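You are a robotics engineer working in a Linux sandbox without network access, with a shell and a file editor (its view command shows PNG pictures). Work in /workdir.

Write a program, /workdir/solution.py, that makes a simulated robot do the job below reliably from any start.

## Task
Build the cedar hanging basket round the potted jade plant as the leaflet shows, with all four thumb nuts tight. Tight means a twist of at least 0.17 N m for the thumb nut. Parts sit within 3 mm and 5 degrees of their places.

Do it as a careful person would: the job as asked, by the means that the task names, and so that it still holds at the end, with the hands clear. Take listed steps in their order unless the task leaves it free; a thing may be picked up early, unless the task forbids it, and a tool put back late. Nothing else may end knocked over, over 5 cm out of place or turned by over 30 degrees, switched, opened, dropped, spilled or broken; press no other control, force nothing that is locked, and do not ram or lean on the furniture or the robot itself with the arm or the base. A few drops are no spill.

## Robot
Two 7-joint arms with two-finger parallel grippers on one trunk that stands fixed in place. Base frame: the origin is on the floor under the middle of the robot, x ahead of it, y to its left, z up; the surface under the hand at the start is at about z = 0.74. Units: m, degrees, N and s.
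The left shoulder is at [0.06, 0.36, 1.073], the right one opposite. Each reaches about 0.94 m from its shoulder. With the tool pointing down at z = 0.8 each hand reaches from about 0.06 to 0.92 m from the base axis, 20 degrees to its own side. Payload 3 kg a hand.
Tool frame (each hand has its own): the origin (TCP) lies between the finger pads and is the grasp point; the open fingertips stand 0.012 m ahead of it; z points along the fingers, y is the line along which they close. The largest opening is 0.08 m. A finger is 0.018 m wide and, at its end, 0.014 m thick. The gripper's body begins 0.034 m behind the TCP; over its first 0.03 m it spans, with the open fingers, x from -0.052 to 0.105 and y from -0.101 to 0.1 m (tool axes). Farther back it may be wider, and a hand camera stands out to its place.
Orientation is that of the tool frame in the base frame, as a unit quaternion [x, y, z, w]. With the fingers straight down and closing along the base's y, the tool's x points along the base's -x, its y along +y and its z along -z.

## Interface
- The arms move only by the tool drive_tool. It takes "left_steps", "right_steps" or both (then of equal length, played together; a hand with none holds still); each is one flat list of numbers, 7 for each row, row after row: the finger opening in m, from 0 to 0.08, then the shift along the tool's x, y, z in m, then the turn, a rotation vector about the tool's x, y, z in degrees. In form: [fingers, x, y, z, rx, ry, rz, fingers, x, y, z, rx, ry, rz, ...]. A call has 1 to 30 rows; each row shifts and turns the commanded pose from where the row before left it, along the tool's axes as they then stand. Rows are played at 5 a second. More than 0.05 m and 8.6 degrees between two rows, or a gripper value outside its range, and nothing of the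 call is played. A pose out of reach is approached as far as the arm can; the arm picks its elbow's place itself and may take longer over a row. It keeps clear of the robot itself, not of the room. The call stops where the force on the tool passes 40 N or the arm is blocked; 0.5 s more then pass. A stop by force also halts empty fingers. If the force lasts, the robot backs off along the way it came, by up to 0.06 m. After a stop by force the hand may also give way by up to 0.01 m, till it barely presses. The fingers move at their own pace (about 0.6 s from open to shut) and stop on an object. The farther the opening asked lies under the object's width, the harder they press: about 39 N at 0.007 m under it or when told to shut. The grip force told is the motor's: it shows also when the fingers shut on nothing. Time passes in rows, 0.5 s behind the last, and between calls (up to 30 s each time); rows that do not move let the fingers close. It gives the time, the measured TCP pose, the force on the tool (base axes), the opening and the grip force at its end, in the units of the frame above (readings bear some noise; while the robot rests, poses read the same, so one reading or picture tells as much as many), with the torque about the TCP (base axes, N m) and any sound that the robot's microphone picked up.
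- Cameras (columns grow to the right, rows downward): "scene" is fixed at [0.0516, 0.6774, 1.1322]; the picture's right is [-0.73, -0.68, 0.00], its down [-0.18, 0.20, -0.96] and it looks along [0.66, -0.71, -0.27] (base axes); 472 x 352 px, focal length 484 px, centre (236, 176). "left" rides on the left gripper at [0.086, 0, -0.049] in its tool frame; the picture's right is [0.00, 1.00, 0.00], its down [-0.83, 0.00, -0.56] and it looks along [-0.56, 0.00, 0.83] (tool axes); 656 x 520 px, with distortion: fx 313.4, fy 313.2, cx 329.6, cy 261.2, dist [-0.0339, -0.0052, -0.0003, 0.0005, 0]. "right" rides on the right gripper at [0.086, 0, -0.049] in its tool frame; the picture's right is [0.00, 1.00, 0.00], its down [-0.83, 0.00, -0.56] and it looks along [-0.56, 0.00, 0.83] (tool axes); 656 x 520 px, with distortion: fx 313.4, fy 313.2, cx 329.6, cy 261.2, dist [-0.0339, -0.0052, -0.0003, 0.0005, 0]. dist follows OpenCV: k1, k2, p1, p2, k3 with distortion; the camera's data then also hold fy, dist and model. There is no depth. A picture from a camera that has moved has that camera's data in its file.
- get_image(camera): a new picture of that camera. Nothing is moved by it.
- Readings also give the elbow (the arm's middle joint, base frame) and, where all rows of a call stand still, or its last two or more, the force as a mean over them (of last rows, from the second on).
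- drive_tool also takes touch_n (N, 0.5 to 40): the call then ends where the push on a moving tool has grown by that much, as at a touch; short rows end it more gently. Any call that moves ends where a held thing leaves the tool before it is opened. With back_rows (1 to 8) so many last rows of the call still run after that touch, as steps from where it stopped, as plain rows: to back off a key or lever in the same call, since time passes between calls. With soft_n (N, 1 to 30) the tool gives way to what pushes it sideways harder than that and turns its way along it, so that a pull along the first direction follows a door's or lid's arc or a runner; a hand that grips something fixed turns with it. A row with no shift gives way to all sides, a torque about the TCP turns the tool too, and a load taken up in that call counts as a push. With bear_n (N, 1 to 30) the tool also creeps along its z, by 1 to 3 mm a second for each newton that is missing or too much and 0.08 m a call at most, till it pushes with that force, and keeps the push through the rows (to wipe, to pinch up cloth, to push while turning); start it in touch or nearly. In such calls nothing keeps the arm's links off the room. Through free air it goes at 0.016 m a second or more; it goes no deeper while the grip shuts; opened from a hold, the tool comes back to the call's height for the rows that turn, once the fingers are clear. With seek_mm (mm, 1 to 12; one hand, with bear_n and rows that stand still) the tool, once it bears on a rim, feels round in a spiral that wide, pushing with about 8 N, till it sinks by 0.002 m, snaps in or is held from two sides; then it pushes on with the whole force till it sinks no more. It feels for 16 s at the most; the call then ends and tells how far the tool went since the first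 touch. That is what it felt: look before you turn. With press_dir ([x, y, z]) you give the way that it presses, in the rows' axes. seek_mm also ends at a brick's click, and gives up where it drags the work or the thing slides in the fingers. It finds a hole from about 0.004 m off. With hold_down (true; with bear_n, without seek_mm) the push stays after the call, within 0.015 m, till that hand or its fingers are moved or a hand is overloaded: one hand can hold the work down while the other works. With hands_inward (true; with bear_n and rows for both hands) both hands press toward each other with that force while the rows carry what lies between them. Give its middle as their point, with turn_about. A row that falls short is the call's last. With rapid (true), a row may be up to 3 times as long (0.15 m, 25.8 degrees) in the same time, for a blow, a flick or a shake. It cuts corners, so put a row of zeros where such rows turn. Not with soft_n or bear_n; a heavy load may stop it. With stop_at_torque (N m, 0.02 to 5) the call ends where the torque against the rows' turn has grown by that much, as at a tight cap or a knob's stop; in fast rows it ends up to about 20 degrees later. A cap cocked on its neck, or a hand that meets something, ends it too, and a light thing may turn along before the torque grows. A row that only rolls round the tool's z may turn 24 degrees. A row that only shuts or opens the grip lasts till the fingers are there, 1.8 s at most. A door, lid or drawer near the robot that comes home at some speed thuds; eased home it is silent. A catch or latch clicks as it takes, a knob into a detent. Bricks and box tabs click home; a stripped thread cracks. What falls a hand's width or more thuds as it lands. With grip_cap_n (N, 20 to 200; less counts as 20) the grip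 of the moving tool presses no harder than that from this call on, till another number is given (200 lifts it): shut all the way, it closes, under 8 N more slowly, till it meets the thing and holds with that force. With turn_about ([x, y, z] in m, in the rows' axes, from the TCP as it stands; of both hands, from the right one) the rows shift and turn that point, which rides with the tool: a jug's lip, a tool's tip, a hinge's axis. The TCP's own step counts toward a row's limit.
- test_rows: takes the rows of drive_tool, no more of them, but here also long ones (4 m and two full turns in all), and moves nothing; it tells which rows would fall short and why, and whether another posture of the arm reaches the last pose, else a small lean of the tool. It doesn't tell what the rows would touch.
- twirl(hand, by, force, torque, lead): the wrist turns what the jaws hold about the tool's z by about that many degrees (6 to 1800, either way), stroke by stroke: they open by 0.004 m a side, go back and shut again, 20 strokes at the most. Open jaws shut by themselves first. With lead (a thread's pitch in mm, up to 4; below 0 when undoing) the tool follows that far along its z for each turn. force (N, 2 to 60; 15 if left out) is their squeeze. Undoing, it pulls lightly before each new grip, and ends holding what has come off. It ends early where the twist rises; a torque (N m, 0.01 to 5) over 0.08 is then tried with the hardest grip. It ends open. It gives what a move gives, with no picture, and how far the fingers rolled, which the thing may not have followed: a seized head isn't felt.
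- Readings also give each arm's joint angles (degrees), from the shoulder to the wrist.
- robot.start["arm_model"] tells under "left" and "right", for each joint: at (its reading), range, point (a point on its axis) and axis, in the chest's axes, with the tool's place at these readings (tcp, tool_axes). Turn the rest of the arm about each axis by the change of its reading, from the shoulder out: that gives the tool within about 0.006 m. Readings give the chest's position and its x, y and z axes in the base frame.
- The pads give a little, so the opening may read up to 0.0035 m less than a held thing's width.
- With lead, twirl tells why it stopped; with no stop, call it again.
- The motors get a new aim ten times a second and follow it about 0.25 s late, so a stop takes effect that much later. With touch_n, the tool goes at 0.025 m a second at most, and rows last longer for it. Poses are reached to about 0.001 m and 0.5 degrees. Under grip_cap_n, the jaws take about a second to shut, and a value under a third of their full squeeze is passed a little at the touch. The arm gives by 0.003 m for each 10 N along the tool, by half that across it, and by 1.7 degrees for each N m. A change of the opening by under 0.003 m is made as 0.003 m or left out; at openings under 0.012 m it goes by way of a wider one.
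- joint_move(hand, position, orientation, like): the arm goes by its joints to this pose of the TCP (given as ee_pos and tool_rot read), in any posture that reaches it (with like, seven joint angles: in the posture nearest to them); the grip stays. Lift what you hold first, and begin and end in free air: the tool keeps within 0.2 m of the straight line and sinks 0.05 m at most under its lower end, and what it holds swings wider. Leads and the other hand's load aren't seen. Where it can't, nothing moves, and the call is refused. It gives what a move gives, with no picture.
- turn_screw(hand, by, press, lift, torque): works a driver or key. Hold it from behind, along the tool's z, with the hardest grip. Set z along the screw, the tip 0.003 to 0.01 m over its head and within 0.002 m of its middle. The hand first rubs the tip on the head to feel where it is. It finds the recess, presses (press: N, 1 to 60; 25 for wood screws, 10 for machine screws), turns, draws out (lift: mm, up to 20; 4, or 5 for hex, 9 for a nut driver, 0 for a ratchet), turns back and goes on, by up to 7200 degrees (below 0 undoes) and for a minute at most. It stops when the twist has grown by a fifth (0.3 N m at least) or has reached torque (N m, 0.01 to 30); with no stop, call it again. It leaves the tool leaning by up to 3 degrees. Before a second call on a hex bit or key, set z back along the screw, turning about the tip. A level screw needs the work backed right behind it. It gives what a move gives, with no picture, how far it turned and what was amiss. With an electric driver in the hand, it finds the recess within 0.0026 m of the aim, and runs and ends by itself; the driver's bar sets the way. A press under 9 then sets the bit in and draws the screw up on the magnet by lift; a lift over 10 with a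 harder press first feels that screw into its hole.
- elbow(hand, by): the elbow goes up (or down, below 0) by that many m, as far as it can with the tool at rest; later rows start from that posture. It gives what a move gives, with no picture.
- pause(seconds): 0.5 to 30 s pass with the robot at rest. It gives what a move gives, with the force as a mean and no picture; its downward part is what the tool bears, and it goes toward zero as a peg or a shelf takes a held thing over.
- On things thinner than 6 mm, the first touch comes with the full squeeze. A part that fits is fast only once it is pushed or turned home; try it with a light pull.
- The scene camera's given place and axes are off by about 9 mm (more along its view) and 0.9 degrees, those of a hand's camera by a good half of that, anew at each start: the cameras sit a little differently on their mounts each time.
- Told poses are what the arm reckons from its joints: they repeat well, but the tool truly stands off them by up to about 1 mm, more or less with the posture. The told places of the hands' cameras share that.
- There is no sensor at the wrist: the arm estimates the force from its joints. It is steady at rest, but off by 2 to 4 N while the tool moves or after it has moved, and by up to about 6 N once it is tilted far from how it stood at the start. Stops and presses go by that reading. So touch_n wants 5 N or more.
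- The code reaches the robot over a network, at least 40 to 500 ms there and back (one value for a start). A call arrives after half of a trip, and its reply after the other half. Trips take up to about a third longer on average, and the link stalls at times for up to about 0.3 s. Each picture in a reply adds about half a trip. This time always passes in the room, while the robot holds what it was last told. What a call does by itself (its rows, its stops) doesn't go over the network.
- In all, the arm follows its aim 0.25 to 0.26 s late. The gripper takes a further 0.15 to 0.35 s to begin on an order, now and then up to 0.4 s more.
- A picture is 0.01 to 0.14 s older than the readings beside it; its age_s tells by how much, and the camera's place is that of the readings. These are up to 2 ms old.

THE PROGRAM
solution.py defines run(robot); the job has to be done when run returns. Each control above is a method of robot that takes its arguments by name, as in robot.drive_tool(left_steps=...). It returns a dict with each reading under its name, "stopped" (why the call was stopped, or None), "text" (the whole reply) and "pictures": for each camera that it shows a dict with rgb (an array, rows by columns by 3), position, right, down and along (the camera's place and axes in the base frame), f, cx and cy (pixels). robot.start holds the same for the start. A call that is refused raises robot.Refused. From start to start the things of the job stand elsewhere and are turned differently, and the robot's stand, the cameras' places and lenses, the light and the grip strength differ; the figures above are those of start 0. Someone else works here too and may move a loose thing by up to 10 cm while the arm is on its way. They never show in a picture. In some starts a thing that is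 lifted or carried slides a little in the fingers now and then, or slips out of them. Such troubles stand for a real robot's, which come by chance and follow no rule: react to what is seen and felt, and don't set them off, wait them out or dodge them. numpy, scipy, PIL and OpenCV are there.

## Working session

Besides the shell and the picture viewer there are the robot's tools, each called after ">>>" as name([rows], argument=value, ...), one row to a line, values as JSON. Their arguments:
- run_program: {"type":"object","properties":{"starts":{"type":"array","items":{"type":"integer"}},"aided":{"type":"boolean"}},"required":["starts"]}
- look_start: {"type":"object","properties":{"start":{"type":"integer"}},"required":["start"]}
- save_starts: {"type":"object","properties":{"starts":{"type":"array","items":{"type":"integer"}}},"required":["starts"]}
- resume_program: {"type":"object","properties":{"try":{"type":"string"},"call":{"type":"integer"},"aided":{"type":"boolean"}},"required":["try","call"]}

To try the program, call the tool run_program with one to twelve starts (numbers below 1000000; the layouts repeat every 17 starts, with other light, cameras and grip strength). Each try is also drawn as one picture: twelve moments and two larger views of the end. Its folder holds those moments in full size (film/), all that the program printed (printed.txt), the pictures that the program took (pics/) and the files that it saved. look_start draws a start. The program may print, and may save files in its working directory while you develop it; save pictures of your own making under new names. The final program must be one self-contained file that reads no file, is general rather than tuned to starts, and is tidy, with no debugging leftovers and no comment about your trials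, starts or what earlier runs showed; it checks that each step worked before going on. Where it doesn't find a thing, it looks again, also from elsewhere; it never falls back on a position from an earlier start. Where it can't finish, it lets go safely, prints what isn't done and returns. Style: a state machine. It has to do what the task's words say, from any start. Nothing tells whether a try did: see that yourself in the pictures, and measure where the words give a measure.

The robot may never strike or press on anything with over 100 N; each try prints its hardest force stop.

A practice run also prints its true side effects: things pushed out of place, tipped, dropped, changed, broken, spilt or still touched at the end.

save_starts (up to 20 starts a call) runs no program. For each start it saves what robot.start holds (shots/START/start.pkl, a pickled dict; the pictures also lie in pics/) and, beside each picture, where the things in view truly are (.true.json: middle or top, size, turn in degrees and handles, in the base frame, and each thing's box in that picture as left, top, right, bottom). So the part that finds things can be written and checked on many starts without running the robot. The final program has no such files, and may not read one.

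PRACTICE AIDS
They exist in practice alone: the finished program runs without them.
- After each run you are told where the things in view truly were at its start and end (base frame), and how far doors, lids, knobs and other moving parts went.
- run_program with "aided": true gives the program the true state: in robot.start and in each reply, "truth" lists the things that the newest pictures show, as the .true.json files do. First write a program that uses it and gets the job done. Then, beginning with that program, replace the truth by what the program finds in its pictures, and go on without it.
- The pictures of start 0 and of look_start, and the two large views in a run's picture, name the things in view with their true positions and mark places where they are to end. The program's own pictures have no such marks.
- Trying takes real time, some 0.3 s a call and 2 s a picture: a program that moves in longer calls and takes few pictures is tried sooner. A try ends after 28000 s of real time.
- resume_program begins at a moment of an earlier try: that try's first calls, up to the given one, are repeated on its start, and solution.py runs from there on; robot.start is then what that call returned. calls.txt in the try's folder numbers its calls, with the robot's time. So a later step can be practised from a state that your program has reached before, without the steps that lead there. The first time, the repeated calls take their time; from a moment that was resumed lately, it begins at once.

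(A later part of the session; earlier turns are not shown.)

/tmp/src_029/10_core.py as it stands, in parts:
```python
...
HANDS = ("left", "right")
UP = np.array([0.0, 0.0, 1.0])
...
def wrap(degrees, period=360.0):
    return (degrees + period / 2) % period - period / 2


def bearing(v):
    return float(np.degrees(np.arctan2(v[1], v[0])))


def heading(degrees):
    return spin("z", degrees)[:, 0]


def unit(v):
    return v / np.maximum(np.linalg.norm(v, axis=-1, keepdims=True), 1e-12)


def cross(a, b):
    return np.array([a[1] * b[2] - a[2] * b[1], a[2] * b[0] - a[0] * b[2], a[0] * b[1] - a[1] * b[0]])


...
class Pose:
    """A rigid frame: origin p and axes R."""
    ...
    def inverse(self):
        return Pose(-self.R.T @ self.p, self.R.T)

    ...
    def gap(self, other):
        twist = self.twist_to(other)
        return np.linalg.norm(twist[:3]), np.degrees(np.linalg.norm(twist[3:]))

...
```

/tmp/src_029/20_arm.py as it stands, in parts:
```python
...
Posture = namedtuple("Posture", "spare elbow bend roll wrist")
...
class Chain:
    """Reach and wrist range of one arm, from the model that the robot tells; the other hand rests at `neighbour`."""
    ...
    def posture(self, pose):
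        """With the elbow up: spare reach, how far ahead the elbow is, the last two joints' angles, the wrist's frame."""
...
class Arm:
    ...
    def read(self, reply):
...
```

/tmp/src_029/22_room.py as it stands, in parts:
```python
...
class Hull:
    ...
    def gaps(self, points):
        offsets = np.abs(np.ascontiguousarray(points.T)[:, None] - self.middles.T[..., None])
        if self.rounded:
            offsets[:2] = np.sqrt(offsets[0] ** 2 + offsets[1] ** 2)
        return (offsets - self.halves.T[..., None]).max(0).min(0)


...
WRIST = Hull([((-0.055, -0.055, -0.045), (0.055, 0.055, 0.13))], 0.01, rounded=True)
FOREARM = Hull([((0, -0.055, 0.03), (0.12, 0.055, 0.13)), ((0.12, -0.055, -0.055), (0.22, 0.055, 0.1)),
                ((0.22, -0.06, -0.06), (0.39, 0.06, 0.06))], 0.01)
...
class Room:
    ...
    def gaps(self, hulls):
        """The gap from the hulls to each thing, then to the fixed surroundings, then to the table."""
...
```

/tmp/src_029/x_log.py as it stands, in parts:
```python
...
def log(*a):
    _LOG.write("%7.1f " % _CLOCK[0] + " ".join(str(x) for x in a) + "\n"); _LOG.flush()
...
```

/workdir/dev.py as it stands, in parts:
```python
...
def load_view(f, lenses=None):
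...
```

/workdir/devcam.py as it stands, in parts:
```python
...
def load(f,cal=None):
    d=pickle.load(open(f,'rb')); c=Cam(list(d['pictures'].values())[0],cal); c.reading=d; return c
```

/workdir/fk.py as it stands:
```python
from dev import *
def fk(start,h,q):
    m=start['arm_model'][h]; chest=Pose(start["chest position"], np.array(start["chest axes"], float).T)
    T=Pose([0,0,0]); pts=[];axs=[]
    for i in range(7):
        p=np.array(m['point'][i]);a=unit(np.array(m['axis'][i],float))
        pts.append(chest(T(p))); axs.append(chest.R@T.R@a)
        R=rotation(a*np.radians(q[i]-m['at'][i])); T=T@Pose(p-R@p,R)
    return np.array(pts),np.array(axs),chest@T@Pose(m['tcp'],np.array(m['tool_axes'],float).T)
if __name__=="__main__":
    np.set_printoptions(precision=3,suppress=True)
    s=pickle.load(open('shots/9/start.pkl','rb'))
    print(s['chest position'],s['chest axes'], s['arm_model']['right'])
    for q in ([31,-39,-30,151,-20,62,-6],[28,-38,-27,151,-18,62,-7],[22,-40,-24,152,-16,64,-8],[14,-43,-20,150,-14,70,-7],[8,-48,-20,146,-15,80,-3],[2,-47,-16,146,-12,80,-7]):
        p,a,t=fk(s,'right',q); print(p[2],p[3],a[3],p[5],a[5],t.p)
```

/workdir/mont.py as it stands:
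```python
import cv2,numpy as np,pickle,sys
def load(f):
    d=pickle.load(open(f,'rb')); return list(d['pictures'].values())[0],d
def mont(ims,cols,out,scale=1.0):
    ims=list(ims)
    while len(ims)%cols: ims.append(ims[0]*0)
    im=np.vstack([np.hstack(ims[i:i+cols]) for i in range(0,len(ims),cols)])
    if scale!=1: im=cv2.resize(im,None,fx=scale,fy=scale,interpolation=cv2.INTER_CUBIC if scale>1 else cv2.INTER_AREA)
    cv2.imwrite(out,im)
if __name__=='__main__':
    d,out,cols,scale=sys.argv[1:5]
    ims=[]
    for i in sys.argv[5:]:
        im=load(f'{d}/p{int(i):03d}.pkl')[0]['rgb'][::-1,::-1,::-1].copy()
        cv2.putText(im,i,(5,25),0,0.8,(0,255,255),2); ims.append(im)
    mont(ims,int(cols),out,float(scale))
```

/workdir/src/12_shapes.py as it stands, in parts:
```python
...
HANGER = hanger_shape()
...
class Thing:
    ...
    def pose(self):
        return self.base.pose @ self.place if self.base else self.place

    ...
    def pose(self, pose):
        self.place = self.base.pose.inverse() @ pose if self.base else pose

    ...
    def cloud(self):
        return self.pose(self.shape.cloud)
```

```bash
cd /workdir; for s in 8 9 11 15 0 10; do echo == $s; grep -c leant runs/029_start$s/log.txt; grep leant runs/029_start$s/log.txt | cut -c1-260 | awk 'NR<=3 || NR%8==0'; done; cat dev.py | head -80
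```

```text
== 8
0
== 9
3
  848.4     . 472 r [ 0.6294 -0.1196  0.8525] yaw 65.1 tilt 26.0 F [-2.  -3.1  4.7] Tz -0.05 w 0.0246 g30 q [  7  28  17 122  40  16 -82] el -0.01  {'the right forearm leant on something, up to 5 N': ''} 
  852.2     . 473 r [ 0.6293 -0.1191  0.8528] yaw 135.5 tilt 25.9 F [-0.5  0.3 -0.7] Tz 0.06 w 0.0239 g29 q [   0   37   19  101   14   57 -127] el -0.04  {'the right forearm leant on something, up to 6 N': ''} 
  854.8     . 474 r [ 0.6293 -0.1196  0.8525] yaw 65.3 tilt 26.0 F [ 1.8 -1.5  0.7] Tz -0.22 w 0.0239 g29 q [  8  28  16 122  42  16 -83] el -0.01  {'the right forearm leant on something, up to 4 N': ''} 
== 11
53
  699.1     . 360 r [ 0.6498 -0.1388  0.8529] yaw 65.1 tilt 26.1 F [-0.6  3.2  2.5] Tz 0.11 w 0.024 g40 q [ 18  28   3 118  50  22 -90] el 0.02  {'the right forearm leant on something, up to 10 N': ''} 
  703.1     . 361 r [ 0.6502 -0.139   0.8519] yaw 130.5 tilt 26.1 F [0.6 0.4 1.5] Tz 0.27 w 0.024 g40 q [  11   37    5   98   24   59 -131] el -0.00  {'the right forearm leant on something, up to 6 N': ''} 
  705.8     . 362 r [ 0.6502 -0.1388  0.8525] yaw 65.3 tilt 26.0 F [-0.6  3.5  3.8] Tz -0.17 w 0.024 g40 q [ 18  28   2 118  50  22 -90] el 0.02  {'the right forearm leant on something, up to 10 N': ''} 
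  738.1     . 371 r [ 0.65   -0.1389  0.8516] yaw 130.7 tilt 26.0 F [0.9 0.7 1.3] Tz -0.01 w 0.0242 g40 q [   9   37    6   98   23   59 -130] el -0.01  {'the right forearm leant on something, up to 5 N': ''} 
  789.9     . 386 r [ 0.6501 -0.1391  0.8521] yaw 65.5 tilt 26.1 F [0.  2.  2.3] Tz -0.10 w 0.0242 g40 q [ 15  28   6 118  47  21 -89] el 0.01  {'the right forearm leant on something, up to 7 N': ''} 
  817.6     . 394 r [ 0.6503 -0.1385  0.8522] yaw 65.3 tilt 25.9 F [-2.7  4.2  0.7] Tz -0.16 w 0.024 g40 q [ 14  28   6 118  46  21 -88] el 0.01  {'the right forearm leant on something, up to 6 N': ''} 
  845.5     . 402 r [ 0.6496 -0.1387  0.8531] yaw 65.2 tilt 26.0 F [-2.1  4.5  4.9] Tz -0.15 w 0.0238 g40 q [ 14  28   7 119  47  21 -88] el 0.01  {'the right forearm leant on something, up to 10 N': ''} 
  874.2     . 410 r [ 0.6501 -0.1387  0.8531] yaw 65.6 tilt 26.2 F [-1.6  3.   2.3] Tz -0.17 w 0.0242 g40 q [ 12  28   9 119  45  20 -88] el 0.00  {'the right forearm leant on something, up to 9 N': ''} 
  902.7     . 418 r [ 0.65   -0.1388  0.8531] yaw 65.3 tilt 26.0 F [-2.3  5.8  4.5] Tz -0.08 w 0.024 g40 q [ 10  28  10 119  44  20 -86] el -0.00  {'the right forearm leant on something, up to 9 N': ''} 
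== 15
24
  654.9     . 355 r [ 0.6146 -0.2324  0.8522] yaw 55.3 tilt 26.3 F [ 1.2  3.6 -0.1] Tz -0.09 w 0.0241 g37 q [-11  23  26 132  45  12 -88] el -0.02  {'the right forearm leant on something, up to 6 N': ''} 
  659.4     . 356 r [ 0.6153 -0.2322  0.8522] yaw 135.1 tilt 26.3 F [2.2 1.8 0.7] Tz 0.14 w 0.0241 g36 q [ -15   32   24  110    9   57 -134] el -0.05  {'the right forearm leant on something, up to 8 N': ''} 
  669.7     . 359 r [ 0.6142 -0.2325  0.8521] yaw 55.2 tilt 26.2 F [-0.1  3.9  0.8] Tz -0.07 w 0.0237 g35 q [-11  23  26 132  45  12 -88] el -0.02  {'the right forearm leant on something, up to 10 N': ''} 
  689.1     . 364 r [ 0.6153 -0.2324  0.8521] yaw 135.6 tilt 26.2 F [ 1.3  2.1 -1. ] Tz 0.15 w 0.0237 g36 q [ -16   32   25  110    9   57 -134] el -0.05  {'the right forearm leant on something, up to 5 N': ''} 
  718.0     . 372 r [ 0.6145 -0.2326  0.8523] yaw 135.3 tilt 26.0 F [ 1.8  0.8 -0.1] Tz -0.05 w 0.0241 g36 q [ -17   32   26  111    8   56 -133] el -0.06  {'the right forearm leant on something, up to 6 N': ''} 
  834.6     . 404 r [ 0.6145 -0.2318  0.8517] yaw 135.2 tilt 26.0 F [1.7 2.  0.1] Tz 0.17 w 0.0244 g36 q [ -19   33   29  110    6   56 -132] el -0.06  {'the right forearm leant on something, up to 4 N': ''} 
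== 0
0
== 10
0
import sys, glob, pickle, json, os, re
import numpy as np, cv2
exec("".join(open(f).read() for f in sorted(glob.glob("/workdir/src/[0-9]*.py"))))
np.set_printoptions(precision=4, suppress=True, linewidth=200)
from mont import mont
def log(*a): pass
def load_view(f, lenses=None):
    d = pickle.load(open(f, "rb")); pic = dict(d["picture"]); pic["rgb"] = cv2.imdecode(pic["rgb"], 1)
    lens = None if lenses is None else lenses.get(d["hand"])
    if lens is None:
        lens = Lens.__new__(Lens); lens.mount = Pose(d["lens"][0], d["lens"][1]); lens.told_axes = d["lens"][2]; lens.balance = d["lens"][3]
        if lenses is not None: lenses[d["hand"]] = lens
    v = View(pic, Pose(d["p"], d["R"]), d["width"], lens); v.hand = d["hand"]; v.truth = d["truth"]; v.clock = d["clock"]; v.number = int(f[-7:-4])
    v.world = [Thing({s.name: s for s in (FLOOR, SLAT, NUT, PLANT, HANGER)}[n], Pose(p, R)) for n, p, R in d.get("world", [])]
    v.load = [v.world[i] for i in d.get("held", [])]; v.held = [Thing(t.shape, t.pose) for t in v.load]
    for t in v.world:
        fl = next(x for x in v.world if x.shape is FLOOR)
        if t is not fl and t not in v.load and any((fl.pose.inverse() @ t.pose).gap(s)[0] < 0.004 for s in SEATS[t.shape]): t.rest_on(fl)
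    return v
def rundir(n, start=None):
    return sorted(glob.glob("/workdir/runs/%03d_start%s" % (n, "*" if start is None else start)))[0]
def load_run(d, numbers=None, share=True):
    lenses = {} if share else None
    fs = sorted(glob.glob(d + "/v[0-9]*.pkl")) if numbers is None else [d + "/v%03d.pkl" % i for i in numbers]
    return [load_view(f, lenses) for f in fs]
def upright(v, label=True):
    im = v.rgb[::-1, ::-1, ::-1].copy()
    if label: cv2.putText(im, str(v.number), (5, 25), 0, 0.8, (0, 255, 255), 2)
    return im
def overlay(thing, view, scene=(), size=380, reach=0.004, materials=None):
    e = Edges(thing, view, scene, reach, materials, thing.pose.p)
    px = view.project(thing.cloud); lo, hi = px.min(0), px.max(0); c = (lo + hi) / 2; h = min((hi - lo).max() / 2 + 8, 330); k = size / (2 * h)
    M = np.array([[-k, 0, size / 2 + k * c[0]], [0, -k, size / 2 + k * c[1]]])
    im = cv2.warpAffine(view.rgb[..., ::-1].copy(), M, (size, size), flags=cv2.INTER_CUBIC)
    for p, n, s in zip(e.pixels, e.normals, e.shift):
        a = M @ np.r_[p, 1]
        if np.isfinite(s):
            b = M @ np.r_[p + n * s, 1]; cv2.line(im, tuple((a * 16).astype(int)), tuple((b * 16).astype(int)), (0, 255, 255), 1, cv2.LINE_AA, 4)
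        cv2.circle(im, tuple((a * 16).astype(int)), 16, (255, 255, 0) if np.isfinite(s) else (0, 0, 255), -1, cv2.LINE_AA, 4)
    cv2.putText(im, str(view.number), (5, 20), 0, 0.6, (0, 255, 255), 1)
    return im
class FakeRobot:
    def __init__(self, n=0): self.start = pickle.load(open("/workdir/shots/%d/start.pkl" % n, "rb"))
if __name__ == "__main__":
    d, cols, scale = sys.argv[1:4]
    d = d if "/" in d else glob.glob("/workdir/runs/%s*" % d)[0]
    mont([upright(v) for v in load_run(d, [int(i) for i in sys.argv[4:]])], int(cols), "/workdir/v/m.png", float(scale))
```

```bash
cd /workdir; cat > t_fore2.py <<'E'
from fk import *
np.set_printoptions(precision=3,suppress=True)
for st in (8,9,11,15):
    d='runs/029_start%d'%st
    S=pickle.load(open(sorted(glob.glob(d+'/s*.pkl'))[0],'rb'))['start']
    class R: start=S
    L=open(d+'/log.txt').read().split('\n')
    chest=Pose(S["chest position"], np.array(S["chest axes"], float).T)
    chains={h:Chain(S['arm_model'][h],chest,np.array([9,9,9])) for h in HANDS}
    ti=[i for i,l in enumerate(L) if 'TIGHTEN' in l]+[len(L)]
    for a,b in zip(ti,ti[1:]):
        looks=[int(l.split()[2]) for l in L[a:b] if ' look ' in l]
        v=load_view(d+'/v%03d.pkl'%looks[0])
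        H=[x for x in v.world if x.shape is HANGER][0]
        rows=[l for l in L[a:b] if ' . ' in l and 'w 0.02' in l]
        rows=rows[:60]
        ys=[float(re.search(r'yaw (\S+)',l).group(1)) for l in rows]
        print(st,L[a][:60],'n',len(rows),'yaws',min(ys),max(ys), 'leant',sum('leant' in l for l in L[a:b]))
        for sel in (min(ys),max(ys)):
          c=[l for l,y in zip(rows,ys) if abs(y-sel)<2]
          for l in (c[0],c[len(c)//2],c[-1]):
            q=[float(x) for x in re.search(r'q \[([^]]*)\]',l).group(1).split()]
            pos=np.array([float(x) for x in re.search(r'\[([^]]*)\]',l).group(1).split()])
            h='left' if l.split()[3]=='l' else 'right'
            p,ax,tool=fk(S,h,q); p=p+(pos-tool.p); tool=Pose(pos,tool.R)
            back=ax[4]*np.sign(ax[4]@(p[3]-p[5])); hinge=ax[5]*np.sign(ax[5]@heading(bearing(p[5]-p[1])+90))*(-1 if h=='left' else 1)
            W=Pose(p[5],np.stack([back,np.cross(hinge,back),hinge],1))
            M=chains[h].posture(tool)
            pts=W.inverse()(H.pose(HANGER.cloud[HANGER.cloud[:,2]>0.15]))
            g=min(WRIST.gaps(pts).min(),FOREARM.gaps(pts).min())
            pm=M.wrist.inverse()(H.pose(HANGER.cloud[HANGER.cloud[:,2]>0.15]))
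            gm=min(WRIST.gaps(pm).min(),FOREARM.gaps(pm).min())
            print('   ',h,q,'leant' in l,'top',W.inverse()(H.pose(np.array([0,0,.243]))),'gap true %.3f model %.3f'%(g,gm),'model top',M.wrist.inverse()(H.pose(np.array([0,0,.243]))),'dW',np.round(M.wrist.gap(W),3),'bend %.0f'%M.bend)
E
python3 t_fore2.py
```

```text
8   837.9 TIGHTEN [ 0.682  -0.1649  0.8484] n 60 yaws 59.2 134.7 leant 0
    right [-3.0, 32.0, 20.0, 116.0, 28.0, 16.0, -72.0] False top [-0.029  0.025  0.156] gap true -0.011 model 0.033 model top [-0.042  0.107  0.164] dW [ 0.043 28.836] bend 11
    right [-7.0, 33.0, 24.0, 117.0, 22.0, 15.0, -68.0] False top [-0.031  0.034  0.159] gap true -0.007 model 0.032 model top [-0.044  0.102  0.164] dW [ 0.036 24.028] bend 12
    right [-11.0, 34.0, 28.0, 117.0, 16.0, 15.0, -64.0] False top [-0.035  0.045  0.163] gap true -0.002 model 0.033 model top [-0.046  0.101  0.166] dW [ 0.029 19.324] bend 13
    right [-9.0, 45.0, 26.0, 90.0, 4.0, 62.0, -124.0] False top [-0.011 -0.054  0.166] gap true 0.003 model 0.001 model top [-0.005 -0.057  0.163] dW [0.003 2.689] bend 64
    right [-14.0, 47.0, 33.0, 90.0, -2.0, 62.0, -121.0] False top [-0.022 -0.049  0.173] gap true 0.009 model 0.002 model top [-0.005 -0.057  0.163] dW [0.009 6.148] bend 64
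    right [-18.0, 49.0, 38.0, 90.0, -7.0, 62.0, -118.0] False top [-0.029 -0.044  0.176] gap true 0.011 model 0.001 model top [-0.006 -0.056  0.162] dW [0.013 8.369] bend 64
8  1131.7 TIGHTEN [ 0.698  -0.0051  0.8484] n 60 yaws -150.8 -70.0 leant 0
    left [22.0, 62.0, 6.0, 52.0, 16.0, 82.0, -130.0] False top [0.015 0.058 0.166] gap true 0.004 model 0.004 model top [0.015 0.058 0.165] dW [0.    0.036] bend 82
    left [18.0, 63.0, 12.0, 52.0, 11.0, 81.0, -128.0] False top [0.011 0.058 0.168] gap true 0.006 model 0.004 model top [0.013 0.058 0.167] dW [0.001 0.834] bend 81
    left [14.0, 64.0, 20.0, 52.0, 4.0, 81.0, -126.0] False top [0.004 0.059 0.173] gap true 0.009 model 0.006 model top [0.015 0.06  0.166] dW [0.006 3.711] bend 82
    left [31.0, 42.0, -3.0, 95.0, 41.0, 29.0, -75.0] False top [-0.029 -0.007  0.154] gap true -0.012 model 0.038 model top [-0.063 -0.098  0.166] dW [ 0.049 33.324] bend 22
    left [25.0, 42.0, 5.0, 95.0, 32.0, 27.0, -70.0] False top [-0.037 -0.022  0.161] gap true -0.005 model 0.038 model top [-0.065 -0.096  0.167] dW [ 0.04  26.768] bend 22
    left [19.0, 42.0, 11.0, 96.0, 26.0, 25.0, -66.0] False top [-0.041 -0.032  0.165] gap true -0.001 model 0.041 model top [-0.064 -0.101  0.168] dW [ 0.036 24.286] bend 21
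8  1417.4 TIGHTEN [0.54   0.0143 0.8466] n 53 yaws -118.5 42.3 leant 0
    left [0.0, 31.0, 34.0, 119.0, -12.0, 35.0, -79.0] False top [-0.115 -0.171  0.064] gap true 0.103 model 0.097 model top [-0.109 -0.164  0.079] dW [0.012 7.593] bend 35
    left [0.0, 31.0, 34.0, 119.0, -11.0, 35.0, -79.0] False top [-0.115 -0.171  0.068] gap true 0.103 model 0.098 model top [-0.109 -0.163  0.081] dW [0.011 6.964] bend 35
    left [0.0, 31.0, 34.0, 119.0, -12.0, 35.0, -78.0] False top [-0.115 -0.171  0.064] gap true 0.103 model 0.098 model top [-0.109 -0.164  0.079] dW [0.012 7.624] bend 35
    right [14.0, -4.0, 15.0, 143.0, 6.0, 31.0, -17.0] False top [-0.223  0.127 -0.006] gap true 0.186 model 0.185 model top [-0.222  0.126 -0.016] dW [0.007 4.472] bend 31
    right [11.0, 12.0, 14.0, 143.0, 2.0, 15.0, -20.0] False top [-0.083  0.218  0.04 ] gap true 0.119 model 0.119 model top [-0.082  0.22   0.036] dW [0.003 1.721] bend 15
    right [12.0, 14.0, 13.0, 143.0, 1.0, 14.0, -19.0] False top [-0.067  0.221  0.038] gap true 0.117 model 0.117 model top [-0.071  0.221  0.036] dW [0.001 1.253] bend 15
8  1686.4 TIGHTEN [ 0.516  -0.1429  0.8482] n 48 yaws -18.2 102.5 leant 0
    right [41.0, 14.0, -15.0, 141.0, -11.0, 18.0, 55.0] False top [-0.07   0.214 -0.031] gap true 0.113 model 0.115 model top [-0.066  0.218 -0.009] dW [0.014 9.116] bend 17
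    right [43.0, 14.0, -16.0, 141.0, -10.0, 18.0, 54.0] False top [-0.071  0.215 -0.031] gap true 0.114 model 0.115 model top [-0.066  0.219 -0.008] dW [0.014 9.301] bend 17
    right [44.0, 14.0, -17.0, 141.0, -9.0, 18.0, 54.0] False top [-0.071  0.215 -0.028] gap true 0.114 model 0.115 model top [-0.066  0.22  -0.008] dW [0.013 8.474] bend 17
    right [-6.0, 17.0, 29.0, 138.0, 4.0, 26.0, -84.0] False top [-0.082  0.179  0.074] gap true 0.096 model 0.097 model top [-0.086  0.182  0.067] dW [0.005 3.315] bend 27
    right [-4.0, 16.0, 27.0, 138.0, 6.0, 26.0, -86.0] False top [-0.083  0.18   0.077] gap true 0.096 model 0.099 model top [-0.085  0.186  0.067] dW [0.008 4.959] bend 26
    right [-5.0, 17.0, 28.0, 138.0, 4.0, 26.0, -84.0] False top [-0.081  0.179  0.073] gap true 0.095 model 0.097 model top [-0.085  0.181  0.066] dW [0.005 3.42 ] bend 27
9   836.5 TIGHTEN [ 0.6293 -0.1203  0.8496] n 60 yaws 64.9 135.6 leant 3
    right [7.0, 28.0, 17.0, 122.0, 40.0, 16.0, -82.0] True top [-0.023 -0.005  0.147] gap true -0.019 model 0.031 model top [-0.042  0.098  0.17 ] dW [ 0.054 36.235] bend 11
    right [4.0, 28.0, 19.0, 123.0, 38.0, 15.0, -80.0] False top [-0.022 -0.002  0.146] gap true -0.019 model 0.029 model top [-0.041  0.099  0.168] dW [ 0.054 35.958] bend 10
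    right [0.0, 28.0, 23.0, 123.0, 34.0, 14.0, -78.0] False top [-0.025  0.009  0.152] gap true -0.015 model 0.031 model top [-0.039  0.105  0.168] dW [ 0.05 33.4 ] bend 9
    right [1.0, 37.0, 19.0, 102.0, 14.0, 57.0, -127.0] False top [-0.003 -0.067  0.159] gap true 0.004 model 0.006 model top [-0.009 -0.061  0.167] dW [0.006 5.299] bend 60
    right [-2.0, 37.0, 22.0, 102.0, 11.0, 56.0, -126.0] False top [-0.009 -0.058  0.161] gap true -0.000 model 0.004 model top [-0.014 -0.054  0.167] dW [0.005 3.822] bend 58
    right [-6.0, 38.0, 26.0, 102.0, 8.0, 56.0, -123.0] False top [-0.012 -0.057  0.164] gap true 0.003 model 0.004 model top [-0.013 -0.055  0.167] dW [0.002 2.864] bend 58
9  1237.6 TIGHTEN [0.6298 0.0406 0.849 ] n 60 yaws -151.1 -64.9 leant 0
    left [23.0, 43.0, 1.0, 87.0, 22.0, 68.0, -138.0] False top [0.015 0.065 0.151] gap true 0.000 model 0.004 model top [-0.005  0.057  0.167] dW [0.012 7.588] bend 68
    left [20.0, 43.0, 5.0, 87.0, 18.0, 67.0, -136.0] False top [0.009 0.058 0.153] gap true -0.003 model 0.002 model top [-0.006  0.052  0.164] dW [0.009 5.854] bend 67
    left [18.0, 43.0, 8.0, 88.0, 17.0, 67.0, -136.0] False top [0.007 0.063 0.157] gap true 0.002 model 0.004 model top [-0.002  0.058  0.166] dW [0.006 4.651] bend 69
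    left [33.0, 31.0, -2.0, 114.0, 52.0, 20.0, -83.0] False top [-0.025  0.003  0.148] gap true -0.018 model 0.043 model top [-0.047 -0.121  0.165] dW [ 0.064 43.776] bend 10
    left [31.0, 31.0, 0.0, 115.0, 51.0, 20.0, -82.0] False top [-0.024  0.006  0.147] gap true -0.019 model 0.041 model top [-0.05  -0.115  0.166] dW [ 0.063 42.902] bend 12
    left [28.0, 31.0, 3.0, 115.0, 47.0, 18.0, -78.0] False top [-0.026 -0.005  0.149] gap true -0.017 model 0.041 model top [-0.046 -0.119  0.163] dW [ 0.06  40.532] bend 11
9  1554.8 TIGHTEN [0.4719 0.0497 0.8488] n 59 yaws -115.6 60.0 leant 0
    left [17.0, 17.0, 18.0, 136.0, 11.0, 27.0, -90.0] False top [-0.081 -0.17   0.087] gap true 0.089 model 0.096 model top [-0.089 -0.179  0.071] dW [0.013 8.578] bend 28
    left [12.0, 17.0, 22.0, 136.0, 8.0, 27.0, -88.0] False top [-0.084 -0.173  0.084] gap true 0.092 model 0.097 model top [-0.089 -0.182  0.07 ] dW [0.011 7.145] bend 27
    left [12.0, 17.0, 23.0, 136.0, 7.0, 27.0, -88.0] False top [-0.084 -0.175  0.08 ] gap true 0.093 model 0.097 model top [-0.088 -0.181  0.07 ] dW [0.008 5.339] bend 27
    right [21.0, 24.0, 15.0, 156.0, 13.0, -8.0, -38.0] False top [0.121 0.287 0.055] gap true 0.201 model 0.206 model top [0.118 0.296 0.007] dW [ 0.02  12.758] bend -7
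    right [20.0, 19.0, 16.0, 157.0, 13.0, -5.0, -38.0] False top [0.084 0.298 0.051] gap true 0.209 model 0.210 model top [0.089 0.302 0.003] dW [ 0.019 12.58 ] bend -6
    right [20.0, 19.0, 16.0, 157.0, 13.0, -5.0, -38.0] False top [0.084 0.298 0.051] gap true 0.209 model 0.210 model top [0.089 0.302 0.003] dW [ 0.019 12.58 ] bend -6
9  1827.4 TIGHTEN [ 0.4552 -0.1077  0.849 ] n 46 yaws -15.9 104.9 leant 0
    right [34.0, 10.0, -2.0, 147.0, -24.0, 18.0, 70.0] False top [-0.062  0.201 -0.067] gap true 0.103 model 0.113 model top [-0.062  0.217 -0.024] dW [ 0.029 18.967] bend 17
    right [37.0, 10.0, -6.0, 147.0, -22.0, 18.0, 68.0] False top [-0.062  0.203 -0.061] gap true 0.105 model 0.112 model top [-0.062  0.216 -0.024] dW [ 0.025 16.11 ] bend 17
    right [45.0, 10.0, -13.0, 147.0, -19.0, 17.0, 66.0] False top [-0.063  0.209 -0.058] gap true 0.108 model 0.116 model top [-0.06   0.22  -0.024] dW [ 0.022 14.645] bend 16
    right [-14.0, 14.0, 43.0, 146.0, 0.0, 22.0, -77.0] False top [-0.071  0.194  0.059] gap true 0.099 model 0.100 model top [-0.075  0.194  0.058] dW [0.001 1.162] bend 23
    right [-4.0, 12.0, 34.0, 146.0, 8.0, 22.0, -82.0] False top [-0.07   0.189  0.072] gap true 0.096 model 0.101 model top [-0.075  0.195  0.059] dW [0.01  6.457] bend 23
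    right [-3.0, 12.0, 33.0, 145.0, 9.0, 22.0, -83.0] False top [-0.073  0.19   0.075] gap true 0.096 model 0.103 model top [-0.074  0.199  0.06 ] dW [0.011 7.355] bend 21
11   685.5 TIGHTEN [ 0.651  -0.1391  0.8485] n 60 yaws 65.1 130.7 leant 53
    right [18.0, 28.0, 3.0, 118.0, 50.0, 22.0, -90.0] True top [-0.018 -0.025  0.135] gap true -0.028 model 0.028 model top [-0.046  0.092  0.17 ] dW [ 0.063 42.837] bend 12
    right [14.0, 28.0, 7.0, 118.0, 47.0, 21.0, -89.0] True top [-0.019 -0.021  0.14 ] gap true -0.025 model 0.029 model top [-0.045  0.094  0.171] dW [ 0.06  41.003] bend 11
    right [10.0, 28.0, 10.0, 119.0, 44.0, 20.0, -86.0] True top [-0.02  -0.017  0.139] gap true -0.026 model 0.028 model top [-0.045  0.093  0.169] dW [ 0.059 39.917] bend 12
    right [10.0, 37.0, 5.0, 98.0, 24.0, 59.0, -130.0] False top [ 0.012 -0.074  0.145] gap true 0.007 model 0.006 model top [-0.015 -0.057  0.169] dW [ 0.017 11.385] bend 58
    right [8.0, 37.0, 8.0, 99.0, 22.0, 59.0, -129.0] True top [ 0.011 -0.076  0.148] gap true 0.009 model 0.006 model top [-0.01  -0.063  0.168] dW [0.014 9.312] bend 60
    right [3.0, 37.0, 14.0, 99.0, 18.0, 58.0, -127.0] True top [ 0.002 -0.07   0.155] gap true 0.004 model 0.006 model top [-0.013 -0.06   0.169] dW [0.01  6.737] bend 59
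11   991.0 TIGHTEN [0.6512 0.0189 0.8479] n 60 yaws -155.4 19.9 leant 0
    left [18.0, 50.0, 10.0, 76.0, 13.0, 72.0, -136.0] False top [0.006 0.058 0.162] gap true 0.002 model 0.004 model top [0.004 0.056 0.165] dW [0.002 2.268] bend 74
    left [14.0, 50.0, 16.0, 76.0, 8.0, 72.0, -133.0] False top [-0.002  0.053  0.166] gap true 0.004 model 0.002 model top [0.003 0.055 0.163] dW [0.002 1.997] bend 73
    left [11.0, 51.0, 20.0, 76.0, 5.0, 72.0, -132.0] False top [-0.005  0.054  0.169] gap true 0.006 model 0.004 model top [0.005 0.057 0.164] dW [0.005 3.65 ] bend 74
    right [34.0, 26.0, -9.0, 147.0, -52.0, -4.0, 59.0] False top [ 0.093  0.201 -0.18 ] gap true 0.118 model 0.196 model top [ 0.111  0.288 -0.047] dW [ 0.066 43.881] bend -6
    right [28.0, 21.0, -3.0, 149.0, -49.0, 0.0, 55.0] False top [ 0.058  0.216 -0.17 ] gap true 0.129 model 0.199 model top [ 0.078  0.29  -0.05 ] dW [ 0.059 39.628] bend -4
    right [28.0, 21.0, -3.0, 149.0, -49.0, 0.0, 55.0] False top [ 0.058  0.216 -0.17 ] gap true 0.129 model 0.199 model top [ 0.078  0.29  -0.05 ] dW [ 0.059 39.628] bend -4
11  1256.0 TIGHTEN [0.4924 0.0212 0.8474] n 52 yaws -111.6 47.7 leant 0
    left [9.0, 22.0, 27.0, 130.0, 0.0, 28.0, -77.0] False top [-0.092 -0.184  0.062] gap true 0.099 model 0.099 model top [-0.094 -0.184  0.061] dW [0.001 0.605] bend 28
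    left [8.0, 22.0, 28.0, 130.0, -1.0, 28.0, -76.0] False top [-0.093 -0.186  0.059] gap true 0.101 model 0.100 model top [-0.094 -0.185  0.06 ] dW [0.    0.272] bend 28
    left [6.0, 23.0, 29.0, 130.0, -2.0, 28.0, -76.0] False top [-0.092 -0.184  0.061] gap true 0.099 model 0.098 model top [-0.095 -0.182  0.061] dW [0.    0.949] bend 29
    right [18.0, 2.0, 13.0, 150.0, 7.0, 18.0, -23.0] False top [-0.124  0.209  0.015] gap true 0.128 model 0.128 model top [-0.123  0.211 -0.001] dW [0.009 6.132] bend 18
    right [16.0, 9.0, 12.0, 147.0, 6.0, 15.0, -27.0] False top [-0.079  0.211  0.056] gap true 0.113 model 0.116 model top [-0.079  0.215  0.045] dW [0.007 4.289] bend 15
    right [16.0, 10.0, 11.0, 147.0, 6.0, 14.0, -26.0] False top [-0.066  0.215  0.058] gap true 0.113 model 0.117 model top [-0.064  0.221  0.045] dW [0.008 5.46 ] bend 13
11  1530.4 TIGHTEN [ 0.4862 -0.1371  0.8476] n 46 yaws -12.6 108.4 leant 0
    right [47.0, 12.0, -19.0, 146.0, -11.0, 16.0, 52.0] False top [-0.058  0.214 -0.022] gap true 0.111 model 0.111 model top [-0.059  0.215 -0.001] dW [0.014 8.906] bend 16
    right [44.0, 12.0, -16.0, 146.0, -13.0, 16.0, 53.0] False top [-0.057  0.212 -0.025] gap true 0.110 model 0.110 model top [-0.059  0.214 -0.   ] dW [ 0.016 10.763] bend 16
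    right [44.0, 12.0, -17.0, 146.0, -13.0, 16.0, 53.0] False top [-0.057  0.212 -0.025] gap true 0.110 model 0.110 model top [-0.06   0.214 -0.002] dW [0.015 9.613] bend 17
    right [-1.0, 13.0, 26.0, 142.0, 10.0, 25.0, -92.0] False top [-0.076  0.171  0.09 ] gap true 0.091 model 0.094 model top [-0.079  0.183  0.075] dW [0.012 8.214] bend 24
    right [1.0, 13.0, 24.0, 142.0, 11.0, 25.0, -93.0] False top [-0.075  0.17   0.092] gap true 0.090 model 0.093 model top [-0.078  0.183  0.075] dW [0.014 9.014] bend 24
    right [-1.0, 13.0, 26.0, 142.0, 9.0, 25.0, -92.0] False top [-0.077  0.173  0.088] gap true 0.092 model 0.094 model top [-0.079  0.184  0.074] dW [0.011 7.375] bend 24
15   642.2 TIGHTEN [ 0.6145 -0.2318  0.8486] n 60 yaws 55.1 135.7 leant 24
    right [-11.0, 23.0, 26.0, 132.0, 45.0, 12.0, -88.0] True top [-0.023 -0.018  0.14 ] gap true -0.025 model 0.027 model top [-0.037  0.097  0.172] dW [ 0.061 40.572] bend 7
    right [-13.0, 23.0, 27.0, 132.0, 44.0, 11.0, -87.0] True top [-0.021 -0.014  0.14 ] gap true -0.025 model 0.029 model top [-0.032  0.104  0.17 ] dW [ 0.062 41.45 ] bend 5
    right [-16.0, 24.0, 30.0, 132.0, 41.0, 10.0, -85.0] False top [-0.023 -0.008  0.145] gap true -0.021 model 0.030 model top [-0.032  0.105  0.171] dW [ 0.058 39.189] bend 4
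    right [-15.0, 32.0, 24.0, 110.0, 9.0, 57.0, -134.0] False top [-0.001 -0.064  0.157] gap true 0.001 model 0.002 model top [-0.003 -0.061  0.16 ] dW [0.002 2.157] bend 59
    right [-18.0, 33.0, 28.0, 110.0, 7.0, 56.0, -132.0] False top [-0.008 -0.06   0.161] gap true 0.001 model 0.001 model top [-0.005 -0.061  0.161] dW [0.001 1.907] bend 58
    right [-21.0, 34.0, 30.0, 111.0, 5.0, 56.0, -131.0] False top [-0.008 -0.063  0.162] gap true 0.003 model 0.004 model top [-0.002 -0.065  0.16 ] dW [0.001 3.57 ] bend 59
15   923.0 TIGHTEN [ 0.6453 -0.0741  0.8488] n 60 yaws -161.2 -75.6 leant 0
    left [33.0, 61.0, -3.0, 54.0, 22.0, 83.0, -136.0] False top [0.024 0.056 0.156] gap true -0.002 model 0.002 model top [0.014 0.055 0.163] dW [0.005 3.387] bend 82
    left [30.0, 61.0, 3.0, 54.0, 18.0, 82.0, -134.0] False top [0.017 0.058 0.163] gap true 0.002 model 0.004 model top [0.013 0.057 0.165] dW [0.002 1.353] bend 82
    left [27.0, 61.0, 7.0, 54.0, 14.0, 82.0, -133.0] False top [0.015 0.057 0.163] gap true 0.003 model 0.004 model top [0.012 0.057 0.165] dW [0.001 0.957] bend 81
    left [46.0, 42.0, -12.0, 96.0, 51.0, 31.0, -79.0] False top [-0.025  0.006  0.15 ] gap true -0.016 model 0.042 model top [-0.065 -0.101  0.167] dW [ 0.057 39.418] bend 21
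    left [41.0, 41.0, -6.0, 97.0, 45.0, 29.0, -76.0] False top [-0.029 -0.002  0.154] gap true -0.012 model 0.041 model top [-0.066 -0.1    0.168] dW [ 0.053 35.595] bend 21
    left [36.0, 41.0, 0.0, 97.0, 39.0, 27.0, -73.0] False top [-0.033 -0.011  0.159] gap true -0.008 model 0.041 model top [-0.065 -0.1    0.168] dW [ 0.047 31.868] bend 21
15  1194.3 TIGHTEN [ 0.4895 -0.0401  0.848 ] n 54 yaws -123.1 40.0 leant 0
    left [24.0, 26.0, 18.0, 121.0, 5.0, 33.0, -87.0] False top [-0.103 -0.166  0.081] gap true 0.094 model 0.097 model top [-0.107 -0.168  0.074] dW [0.005 3.401] bend 34
    left [22.0, 26.0, 19.0, 121.0, 3.0, 33.0, -86.0] False top [-0.103 -0.167  0.078] gap true 0.094 model 0.097 model top [-0.106 -0.17   0.072] dW [0.005 2.977] bend 33
    left [20.0, 26.0, 21.0, 121.0, 2.0, 33.0, -86.0] False top [-0.105 -0.168  0.077] gap true 0.096 model 0.097 model top [-0.106 -0.171  0.073] dW [0.003 2.284] bend 33
    right [-9.0, 43.0, 10.0, 111.0, 2.0, 20.0, -44.0] False top [ 0.105 -0.004  0.24 ] gap true 0.074 model 0.081 model top [0.1   0.013 0.248] dW [0.005 3.709] bend 21
    right [-9.0, 40.0, 10.0, 112.0, 2.0, 21.0, -43.0] False top [ 0.088 -0.004  0.237] gap true 0.071 model 0.078 model top [0.083 0.01  0.244] dW [0.005 3.311] bend 21
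    right [-9.0, 40.0, 10.0, 112.0, 2.0, 21.0, -43.0] False top [ 0.088 -0.004  0.237] gap true 0.071 model 0.078 model top [0.083 0.01  0.244] dW [0.005 3.311] bend 21Traceback (most recent call last):
  File "/workdir/t_fore2.py", line 18, in <module>
    print(st,L[a][:60],'n',len(rows),'yaws',min(ys),max(ys), 'leant',sum('leant' in l for l in L[a:b]))
                                            ~~~^^^^
ValueError: min() iterable argument is empty
```

```bash
cd /workdir; cat > t_fore3.py <<'E'
from fk import *
np.set_printoptions(precision=3,suppress=True)
rows=[]
for d in sorted(glob.glob('runs/029_start*'))+sorted(glob.glob('runs/026_start*')):
    S=pickle.load(open(sorted(glob.glob(d+'/s*.pkl'))[0],'rb'))['start']
    chest=Pose(S["chest position"], np.array(S["chest axes"], float).T)
    chains={h:Chain(S['arm_model'][h],chest,np.array([9,9,9])) for h in HANDS}
    H=None
    for l in open(d+'/log.txt'):
        if ' look ' in l and 'hang' in globals() and hang:
            v=load_view(d+'/v%03d.pkl'%int(l.split()[2])); H=[x for x in v.world if x.shape is HANGER]; H=H[0].pose if H and H[0].base else None; hang=False
        if 'TIGHTEN' in l or 'START_NUT' in l: hang=True
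        if ' . ' not in l or ' q [' not in l: continue
        q=[float(x) for x in re.search(r'q \[([^]]*)\]',l).group(1).split()]
        pos=np.array([float(x) for x in re.search(r'\[([^]]*)\]',l).group(1).split()])
        h='left' if l.split()[3]=='l' else 'right'
        p,ax,tool=fk(S,h,q); p=p+(pos-tool.p); tool=Pose(pos,tool.R)
        back=ax[4]*np.sign(ax[4]@(p[3]-p[5])); hinge=ax[5]*np.sign(ax[5]@heading(bearing(p[5]-p[1])+90))*(-1 if h=='left' else 1)
        el=(p[3]-p[1])@heading(bearing(p[5]-p[1])+90)
        rows.append(dict(run=d,h=h,q=q,tool=(tool.p,tool.R),W=(p[5],np.stack([back,np.cross(hinge,back),hinge],1)),el=el,leant='leant' in l,line=l,H=H and (H.p,H.R),S=(S['arm_model'][h],chest.p,chest.R)))
pickle.dump(rows,open('/tmp/rows.pkl','wb')); print(len(rows)); print(S['arm_model']['right']['range'])
E
python3 t_fore3.py; cat t_site3.py
```

```text
4734
[[-164.0, 164.0], [-99.0, 99.0], [-164.0, 164.0], [6.0, 174.0], [-164.0, 164.0], [-33.0, 179.0], [-209.0, 119.0]]
import dev
from dev import *
R=FakeRobot(0); arms=[Arm(R,h) for h in HANDS]
W=World(arms,0.74,[Thing(FLOOR,flat_pose(.5,0,.74,0))],None,np.empty((0,3)))
for yaw in (-15,-10,-5,0,5,10):
    print("yaw",yaw)
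    for x in (.5,.54,.58,.62,.66):
        print("  x",x," ".join("%3d"%min(max(s.width for s in W.strokes(flat_pose(x,y,.74,yaw),seat)) for seat in SEATS[NUT]) for y in (-.16,-.12,-.08,-.04,0,.04,.08)))
```

```bash
cd /workdir; cat > t_fore4.py <<'E'
from fk import *
np.set_printoptions(precision=3,suppress=True)
rows=pickle.load(open('/tmp/rows.pkl','rb'))
def posture(self,pose,k,lo):
    z = pose.R[:, 2]
    flange = pose.p - self.length * z
    left = heading(bearing(flange - self.shoulder) + 90)
    outward = unit(cross(z, left))
    for it in range(2):
        wrist = flange - self.crank * outward
        left = heading(bearing(wrist - self.shoulder) + 90)
        span = np.linalg.norm(wrist - self.shoulder)
        line = (wrist - self.shoulder) / span
        dip = np.arccos(min((span ** 2 + self.fore ** 2 - self.upper ** 2) / (2 * span * self.fore), 1))
        from_elbow, forearm = (np.cos(angle) * line + np.sin(angle) * cross(left, line) for angle in (dip, dip + self.kink))
        if it==0 and k is not None:
            side=cross(z,outward)
            outward=unit(max(forearm@outward+k,lo)*outward+(forearm@side)*side)
    hinge = cross(z, outward) * np.sign(self.shoulder[1])
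    back = unit(forearm @ hinge * hinge - forearm)
    middle = self.roll_range.mean()
    return Posture(spare=min(self.upper + self.fore - span, span - 0.2), elbow=0,
                       bend=np.degrees(np.arctan2(forearm @ outward, forearm @ z)),
                       roll=middle + wrap(self.zero - self.sense * bearing(-outward @ pose.R) - middle),
                       wrist=Pose(wrist, np.stack([back, cross(hinge, back), hinge], 1)))
ch={}
for r in rows:
    if (r['run'],r['h']) not in ch: ch[r['run'],r['h']]=Chain(r['S'][0],Pose(*r['S'][1:]),np.zeros(3))
sel=[r for r in rows if abs(r['el'])<0.015]
print(len(sel))
for k,lo in ((None,0),(0,.2),(.1,.2),(.15,.2),(.2,.2),(.25,.2),(.15,.3),(.15,.1)):
    E=[]
    for r in sel:
        P=posture(ch[r['run'],r['h']],Pose(*r['tool']),k,lo)
        E.append([*P.wrist.gap(Pose(*r['W'])),abs(P.roll-r['q'][6]),abs(P.bend-r['q'][5])])
    E=np.array(E); print(k,lo,np.percentile(E,[50,90,99,100],axis=0).T.round(3).tolist())
# contact model
print("contacts")
for L0,in ((0.06,),(0.07,),(0.08,)):
  out=[]
  for i,r in enumerate(rows):
    if r['H'] is None or abs(r['tool'][0][2]-0.853)>0.01 or '029' not in r['run']: continue
    pts=Pose(*r['W']).inverse()(Pose(*r['H'])(HANGER.cloud[HANGER.cloud[:,2]>0.1]))
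    d=np.linalg.norm(pts-np.clip(pts[:,2:],0,L0)*UP,axis=1)
    yaw=float(re.search(r'yaw (\S+)',r['line']).group(1))
    out.append((d.min(),r['leant'],r['run'][-2:],r['h'][0],yaw,pts[d.argmin()],r['el'],re.findall(r'up to (\d+)',r['line'])))
  out.sort(key=lambda o:o[0])
  print(L0,[ (round(o[0],3),int(o[1])) for o in out[:120:3]])
for o in out[:90:4]: print(o)
E
python3 t_fore4.py
```

```text
2011
None 0 [[0.005, 0.034, 0.064, 0.12], [3.56, 22.623, 43.903, 94.112], [3.518, 22.335, 43.026, 85.931], [0.625, 3.309, 9.996, 33.631]]
0 0.2 [[0.003, 0.014, 0.029, 0.042], [1.959, 8.919, 18.702, 157.512], [1.794, 8.877, 18.649, 27.522], [0.542, 1.323, 2.422, 3.698]]
0.1 0.2 [[0.003, 0.006, 0.016, 0.042], [1.798, 4.249, 10.557, 157.512], [1.638, 4.043, 10.547, 27.522], [0.54, 1.334, 2.428, 3.698]]
0.15 0.2 [[0.002, 0.005, 0.014, 0.042], [1.617, 3.689, 9.687, 157.512], [1.441, 3.429, 9.349, 27.522], [0.534, 1.323, 2.4, 3.339]]
0.2 0.2 [[0.002, 0.006, 0.018, 0.042], [1.673, 4.142, 11.837, 157.512], [1.469, 4.051, 11.784, 27.522], [0.534, 1.301, 2.364, 3.355]]
0.25 0.2 [[0.002, 0.008, 0.022, 0.042], [1.714, 5.111, 14.717, 157.512], [1.515, 4.945, 14.526, 27.522], [0.528, 1.331, 2.427, 3.537]]
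0.15 0.3 [[0.002, 0.005, 0.024, 0.055], [1.609, 3.689, 15.623, 147.214], [1.437, 3.416, 15.564, 36.371], [0.534, 1.329, 2.452, 4.766]]
0.15 0.1 [[0.002, 0.005, 0.013, 0.054], [1.617, 3.683, 8.653, 169.944], [1.441, 3.416, 8.387, 35.437], [0.534, 1.323, 2.396, 3.339]]
contacts
0.06 [(np.float64(0.06), 1), (np.float64(0.063), 1), (np.float64(0.063), 1), (np.float64(0.064), 1), (np.float64(0.064), 1), (np.float64(0.065), 0), (np.float64(0.065), 0), (np.float64(0.065), 1), (np.float64(0.066), 1), (np.float64(0.066), 1), (np.float64(0.066), 1), (np.float64(0.067), 1), (np.float64(0.067), 1), (np.float64(0.067), 1), (np.float64(0.068), 0), (np.float64(0.068), 0), (np.float64(0.068), 1), (np.float64(0.069), 0), (np.float64(0.069), 0), (np.float64(0.07), 0), (np.float64(0.071), 0), (np.float64(0.071), 0), (np.float64(0.071), 0), (np.float64(0.071), 0), (np.float64(0.071), 0), (np.float64(0.072), 0), (np.float64(0.072), 0), (np.float64(0.072), 0), (np.float64(0.073), 0), (np.float64(0.073), 0), (np.float64(0.073), 0), (np.float64(0.073), 0), (np.float64(0.074), 0), (np.float64(0.074), 0), (np.float64(0.074), 0), (np.float64(0.074), 0), (np.float64(0.075), 0), (np.float64(0.075), 0), (np.float64(0.075), 0), (np.float64(0.076), 0)]
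0.07 [(np.float64(0.052), 1), (np.float64(0.054), 0), (np.float64(0.055), 1), (np.float64(0.055), 1), (np.float64(0.056), 1), (np.float64(0.056), 0), (np.float64(0.057), 0), (np.float64(0.057), 1), (np.float64(0.057), 0), (np.float64(0.057), 1), (np.float64(0.057), 1), (np.float64(0.058), 1), (np.float64(0.058), 1), (np.float64(0.058), 1), (np.float64(0.059), 0), (np.float64(0.059), 0), (np.float64(0.059), 0), (np.float64(0.06), 0), (np.float64(0.06), 0), (np.float64(0.061), 0), (np.float64(0.062), 0), (np.float64(0.062), 0), (np.float64(0.062), 0), (np.float64(0.062), 0), (np.float64(0.062), 0), (np.float64(0.063), 0), (np.float64(0.063), 0), (np.float64(0.063), 0), (np.float64(0.064), 0), (np.float64(0.064), 0), (np.float64(0.064), 0), (np.float64(0.064), 0), (np.float64(0.065), 0), (np.float64(0.065), 0), (np.float64(0.065), 0), (np.float64(0.065), 0), (np.float64(0.066), 0), (np.float64(0.066), 0), (np.float64(0.066), 0), (np.float64(0.067), 0)]
0.08 [(np.float64(0.044), 1), (np.float64(0.046), 0), (np.float64(0.047), 1), (np.float64(0.047), 1), (np.float64(0.048), 1), (np.float64(0.048), 0), (np.float64(0.048), 1), (np.float64(0.049), 1), (np.float64(0.049), 1), (np.float64(0.049), 1), (np.float64(0.049), 1), (np.float64(0.049), 1), (np.float64(0.05), 1), (np.float64(0.05), 1), (np.float64(0.05), 0), (np.float64(0.051), 0), (np.float64(0.051), 0), (np.float64(0.051), 1), (np.float64(0.052), 0), (np.float64(0.053), 0), (np.float64(0.053), 0), (np.float64(0.053), 0), (np.float64(0.053), 0), (np.float64(0.054), 0), (np.float64(0.054), 0), (np.float64(0.054), 0), (np.float64(0.054), 0), (np.float64(0.055), 0), (np.float64(0.055), 0), (np.float64(0.055), 0), (np.float64(0.056), 0), (np.float64(0.056), 0), (np.float64(0.056), 0), (np.float64(0.056), 0), (np.float64(0.056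), 0), (np.float64(0.057), 0), (np.float64(0.057), 0), (np.float64(0.057), 0), (np.float64(0.058), 0), (np.float64(0.058), 0)]
(np.float64(0.04388496262322418), True, '11', 'r', 65.3, array([-0.023, -0.019,  0.112]), np.float64(-0.004147599606626637), ['10'])
(np.float64(0.04652810923215622), True, '11', 'r', 65.4, array([-0.026, -0.013,  0.117]), np.float64(-0.021602238040911038), ['6'])
(np.float64(0.0471919851741571), True, '11', 'r', 65.3, array([-0.026, -0.016,  0.116]), np.float64(-0.014659310620428852), ['7'])
(np.float64(0.04764272925111733), True, '11', 'r', 65.2, array([-0.026, -0.014,  0.117]), np.float64(-0.016742227535496944), ['8'])
(np.float64(0.04835687461749019), True, '11', 'r', 65.3, array([-0.027, -0.013,  0.118]), np.float64(-0.020890758832423424), ['9'])
(np.float64(0.04863189828375875), True, '15', 'r', 55.5, array([-0.027, -0.008,  0.119]), np.float64(-0.050127006831494444), ['4'])
(np.float64(0.04882863471552247), True, '15', 'r', 55.2, array([-0.028, -0.013,  0.118]), np.float64(-0.04841614581724451), ['7'])
(np.float64(0.04897063650855803), True, '15', 'r', 55.2, array([-0.028, -0.011,  0.119]), np.float64(-0.048416145817244585), ['8'])
(np.float64(0.04931901923027459), True, '15', 'r', 55.2, array([-0.028, -0.006,  0.12 ]), np.float64(-0.050127006831494444), ['4'])
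(np.float64(0.049850330101773206), True, '11', 'r', 65.3, array([-0.026, -0.016,  0.119]), np.float64(-0.01452786975766759), ['6'])
(np.float64(0.050265077414738416), True, '11', 'r', 65.1, array([-0.026, -0.021,  0.118]), np.float64(-0.012458647593240833), ['7'])
(np.float64(0.05076708880787757), True, '11', 'r', 65.2, array([-0.028, -0.014,  0.12 ]), np.float64(-0.02586197055259468), ['10'])
(np.float64(0.05094036924836503), False, '15', 'r', 55.5, array([-0.029, -0.005,  0.122]), np.float64(-0.05576274815532181), [])
(np.float64(0.051495024938603015), False, '15', 'r', 55.1, array([-0.028, -0.005,  0.123]), np.float64(-0.05182178119886682), [])
(np.float64(0.0522905478654595), True, 't9', 'r', 65.3, array([-0.028, -0.005,  0.124]), np.float64(-0.03404533758352489), ['4'])
(np.float64(0.053068323124839965), False, '15', 'r', 55.2, array([-0.029, -0.004,  0.124]), np.float64(-0.057490722923224415), [])
(np.float64(0.05331199629245541), False, 't9', 'l', -65.7, array([-0.029,  0.001,  0.125]), np.float64(0.00223139300635383), [])
(np.float64(0.05353289552679283), False, 't9', 'r', 65.1, array([-0.028, -0.   ,  0.126]), np.float64(-0.04053999100390193), [])
(np.float64(0.053743278362001004), False, 't9', 'r', 65.1, array([-0.029, -0.005,  0.125]), np.float64(-0.036106504844835643), [])
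(np.float64(0.05422407760556551), False, 't9', 'l', -100.7, array([-0.028,  0.019,  0.123]), np.float64(-0.01076601367171823), [])
(np.float64(0.054628459051700995), False, 't9', 'l', -66.0, array([-0.03 ,  0.002,  0.126]), np.float64(-0.0022079059331021208), [])
(np.float64(0.054985149584434664), False, 't9', 'r', 65.2, array([-0.028,  0.001,  0.127]), np.float64(-0.04053999100390196), [])
(np.float64(0.055386012164905345), False, 't9', 'r', 65.3, array([-0.029, -0.004,  0.127]), np.float64(-0.03815566939761851), [])
```

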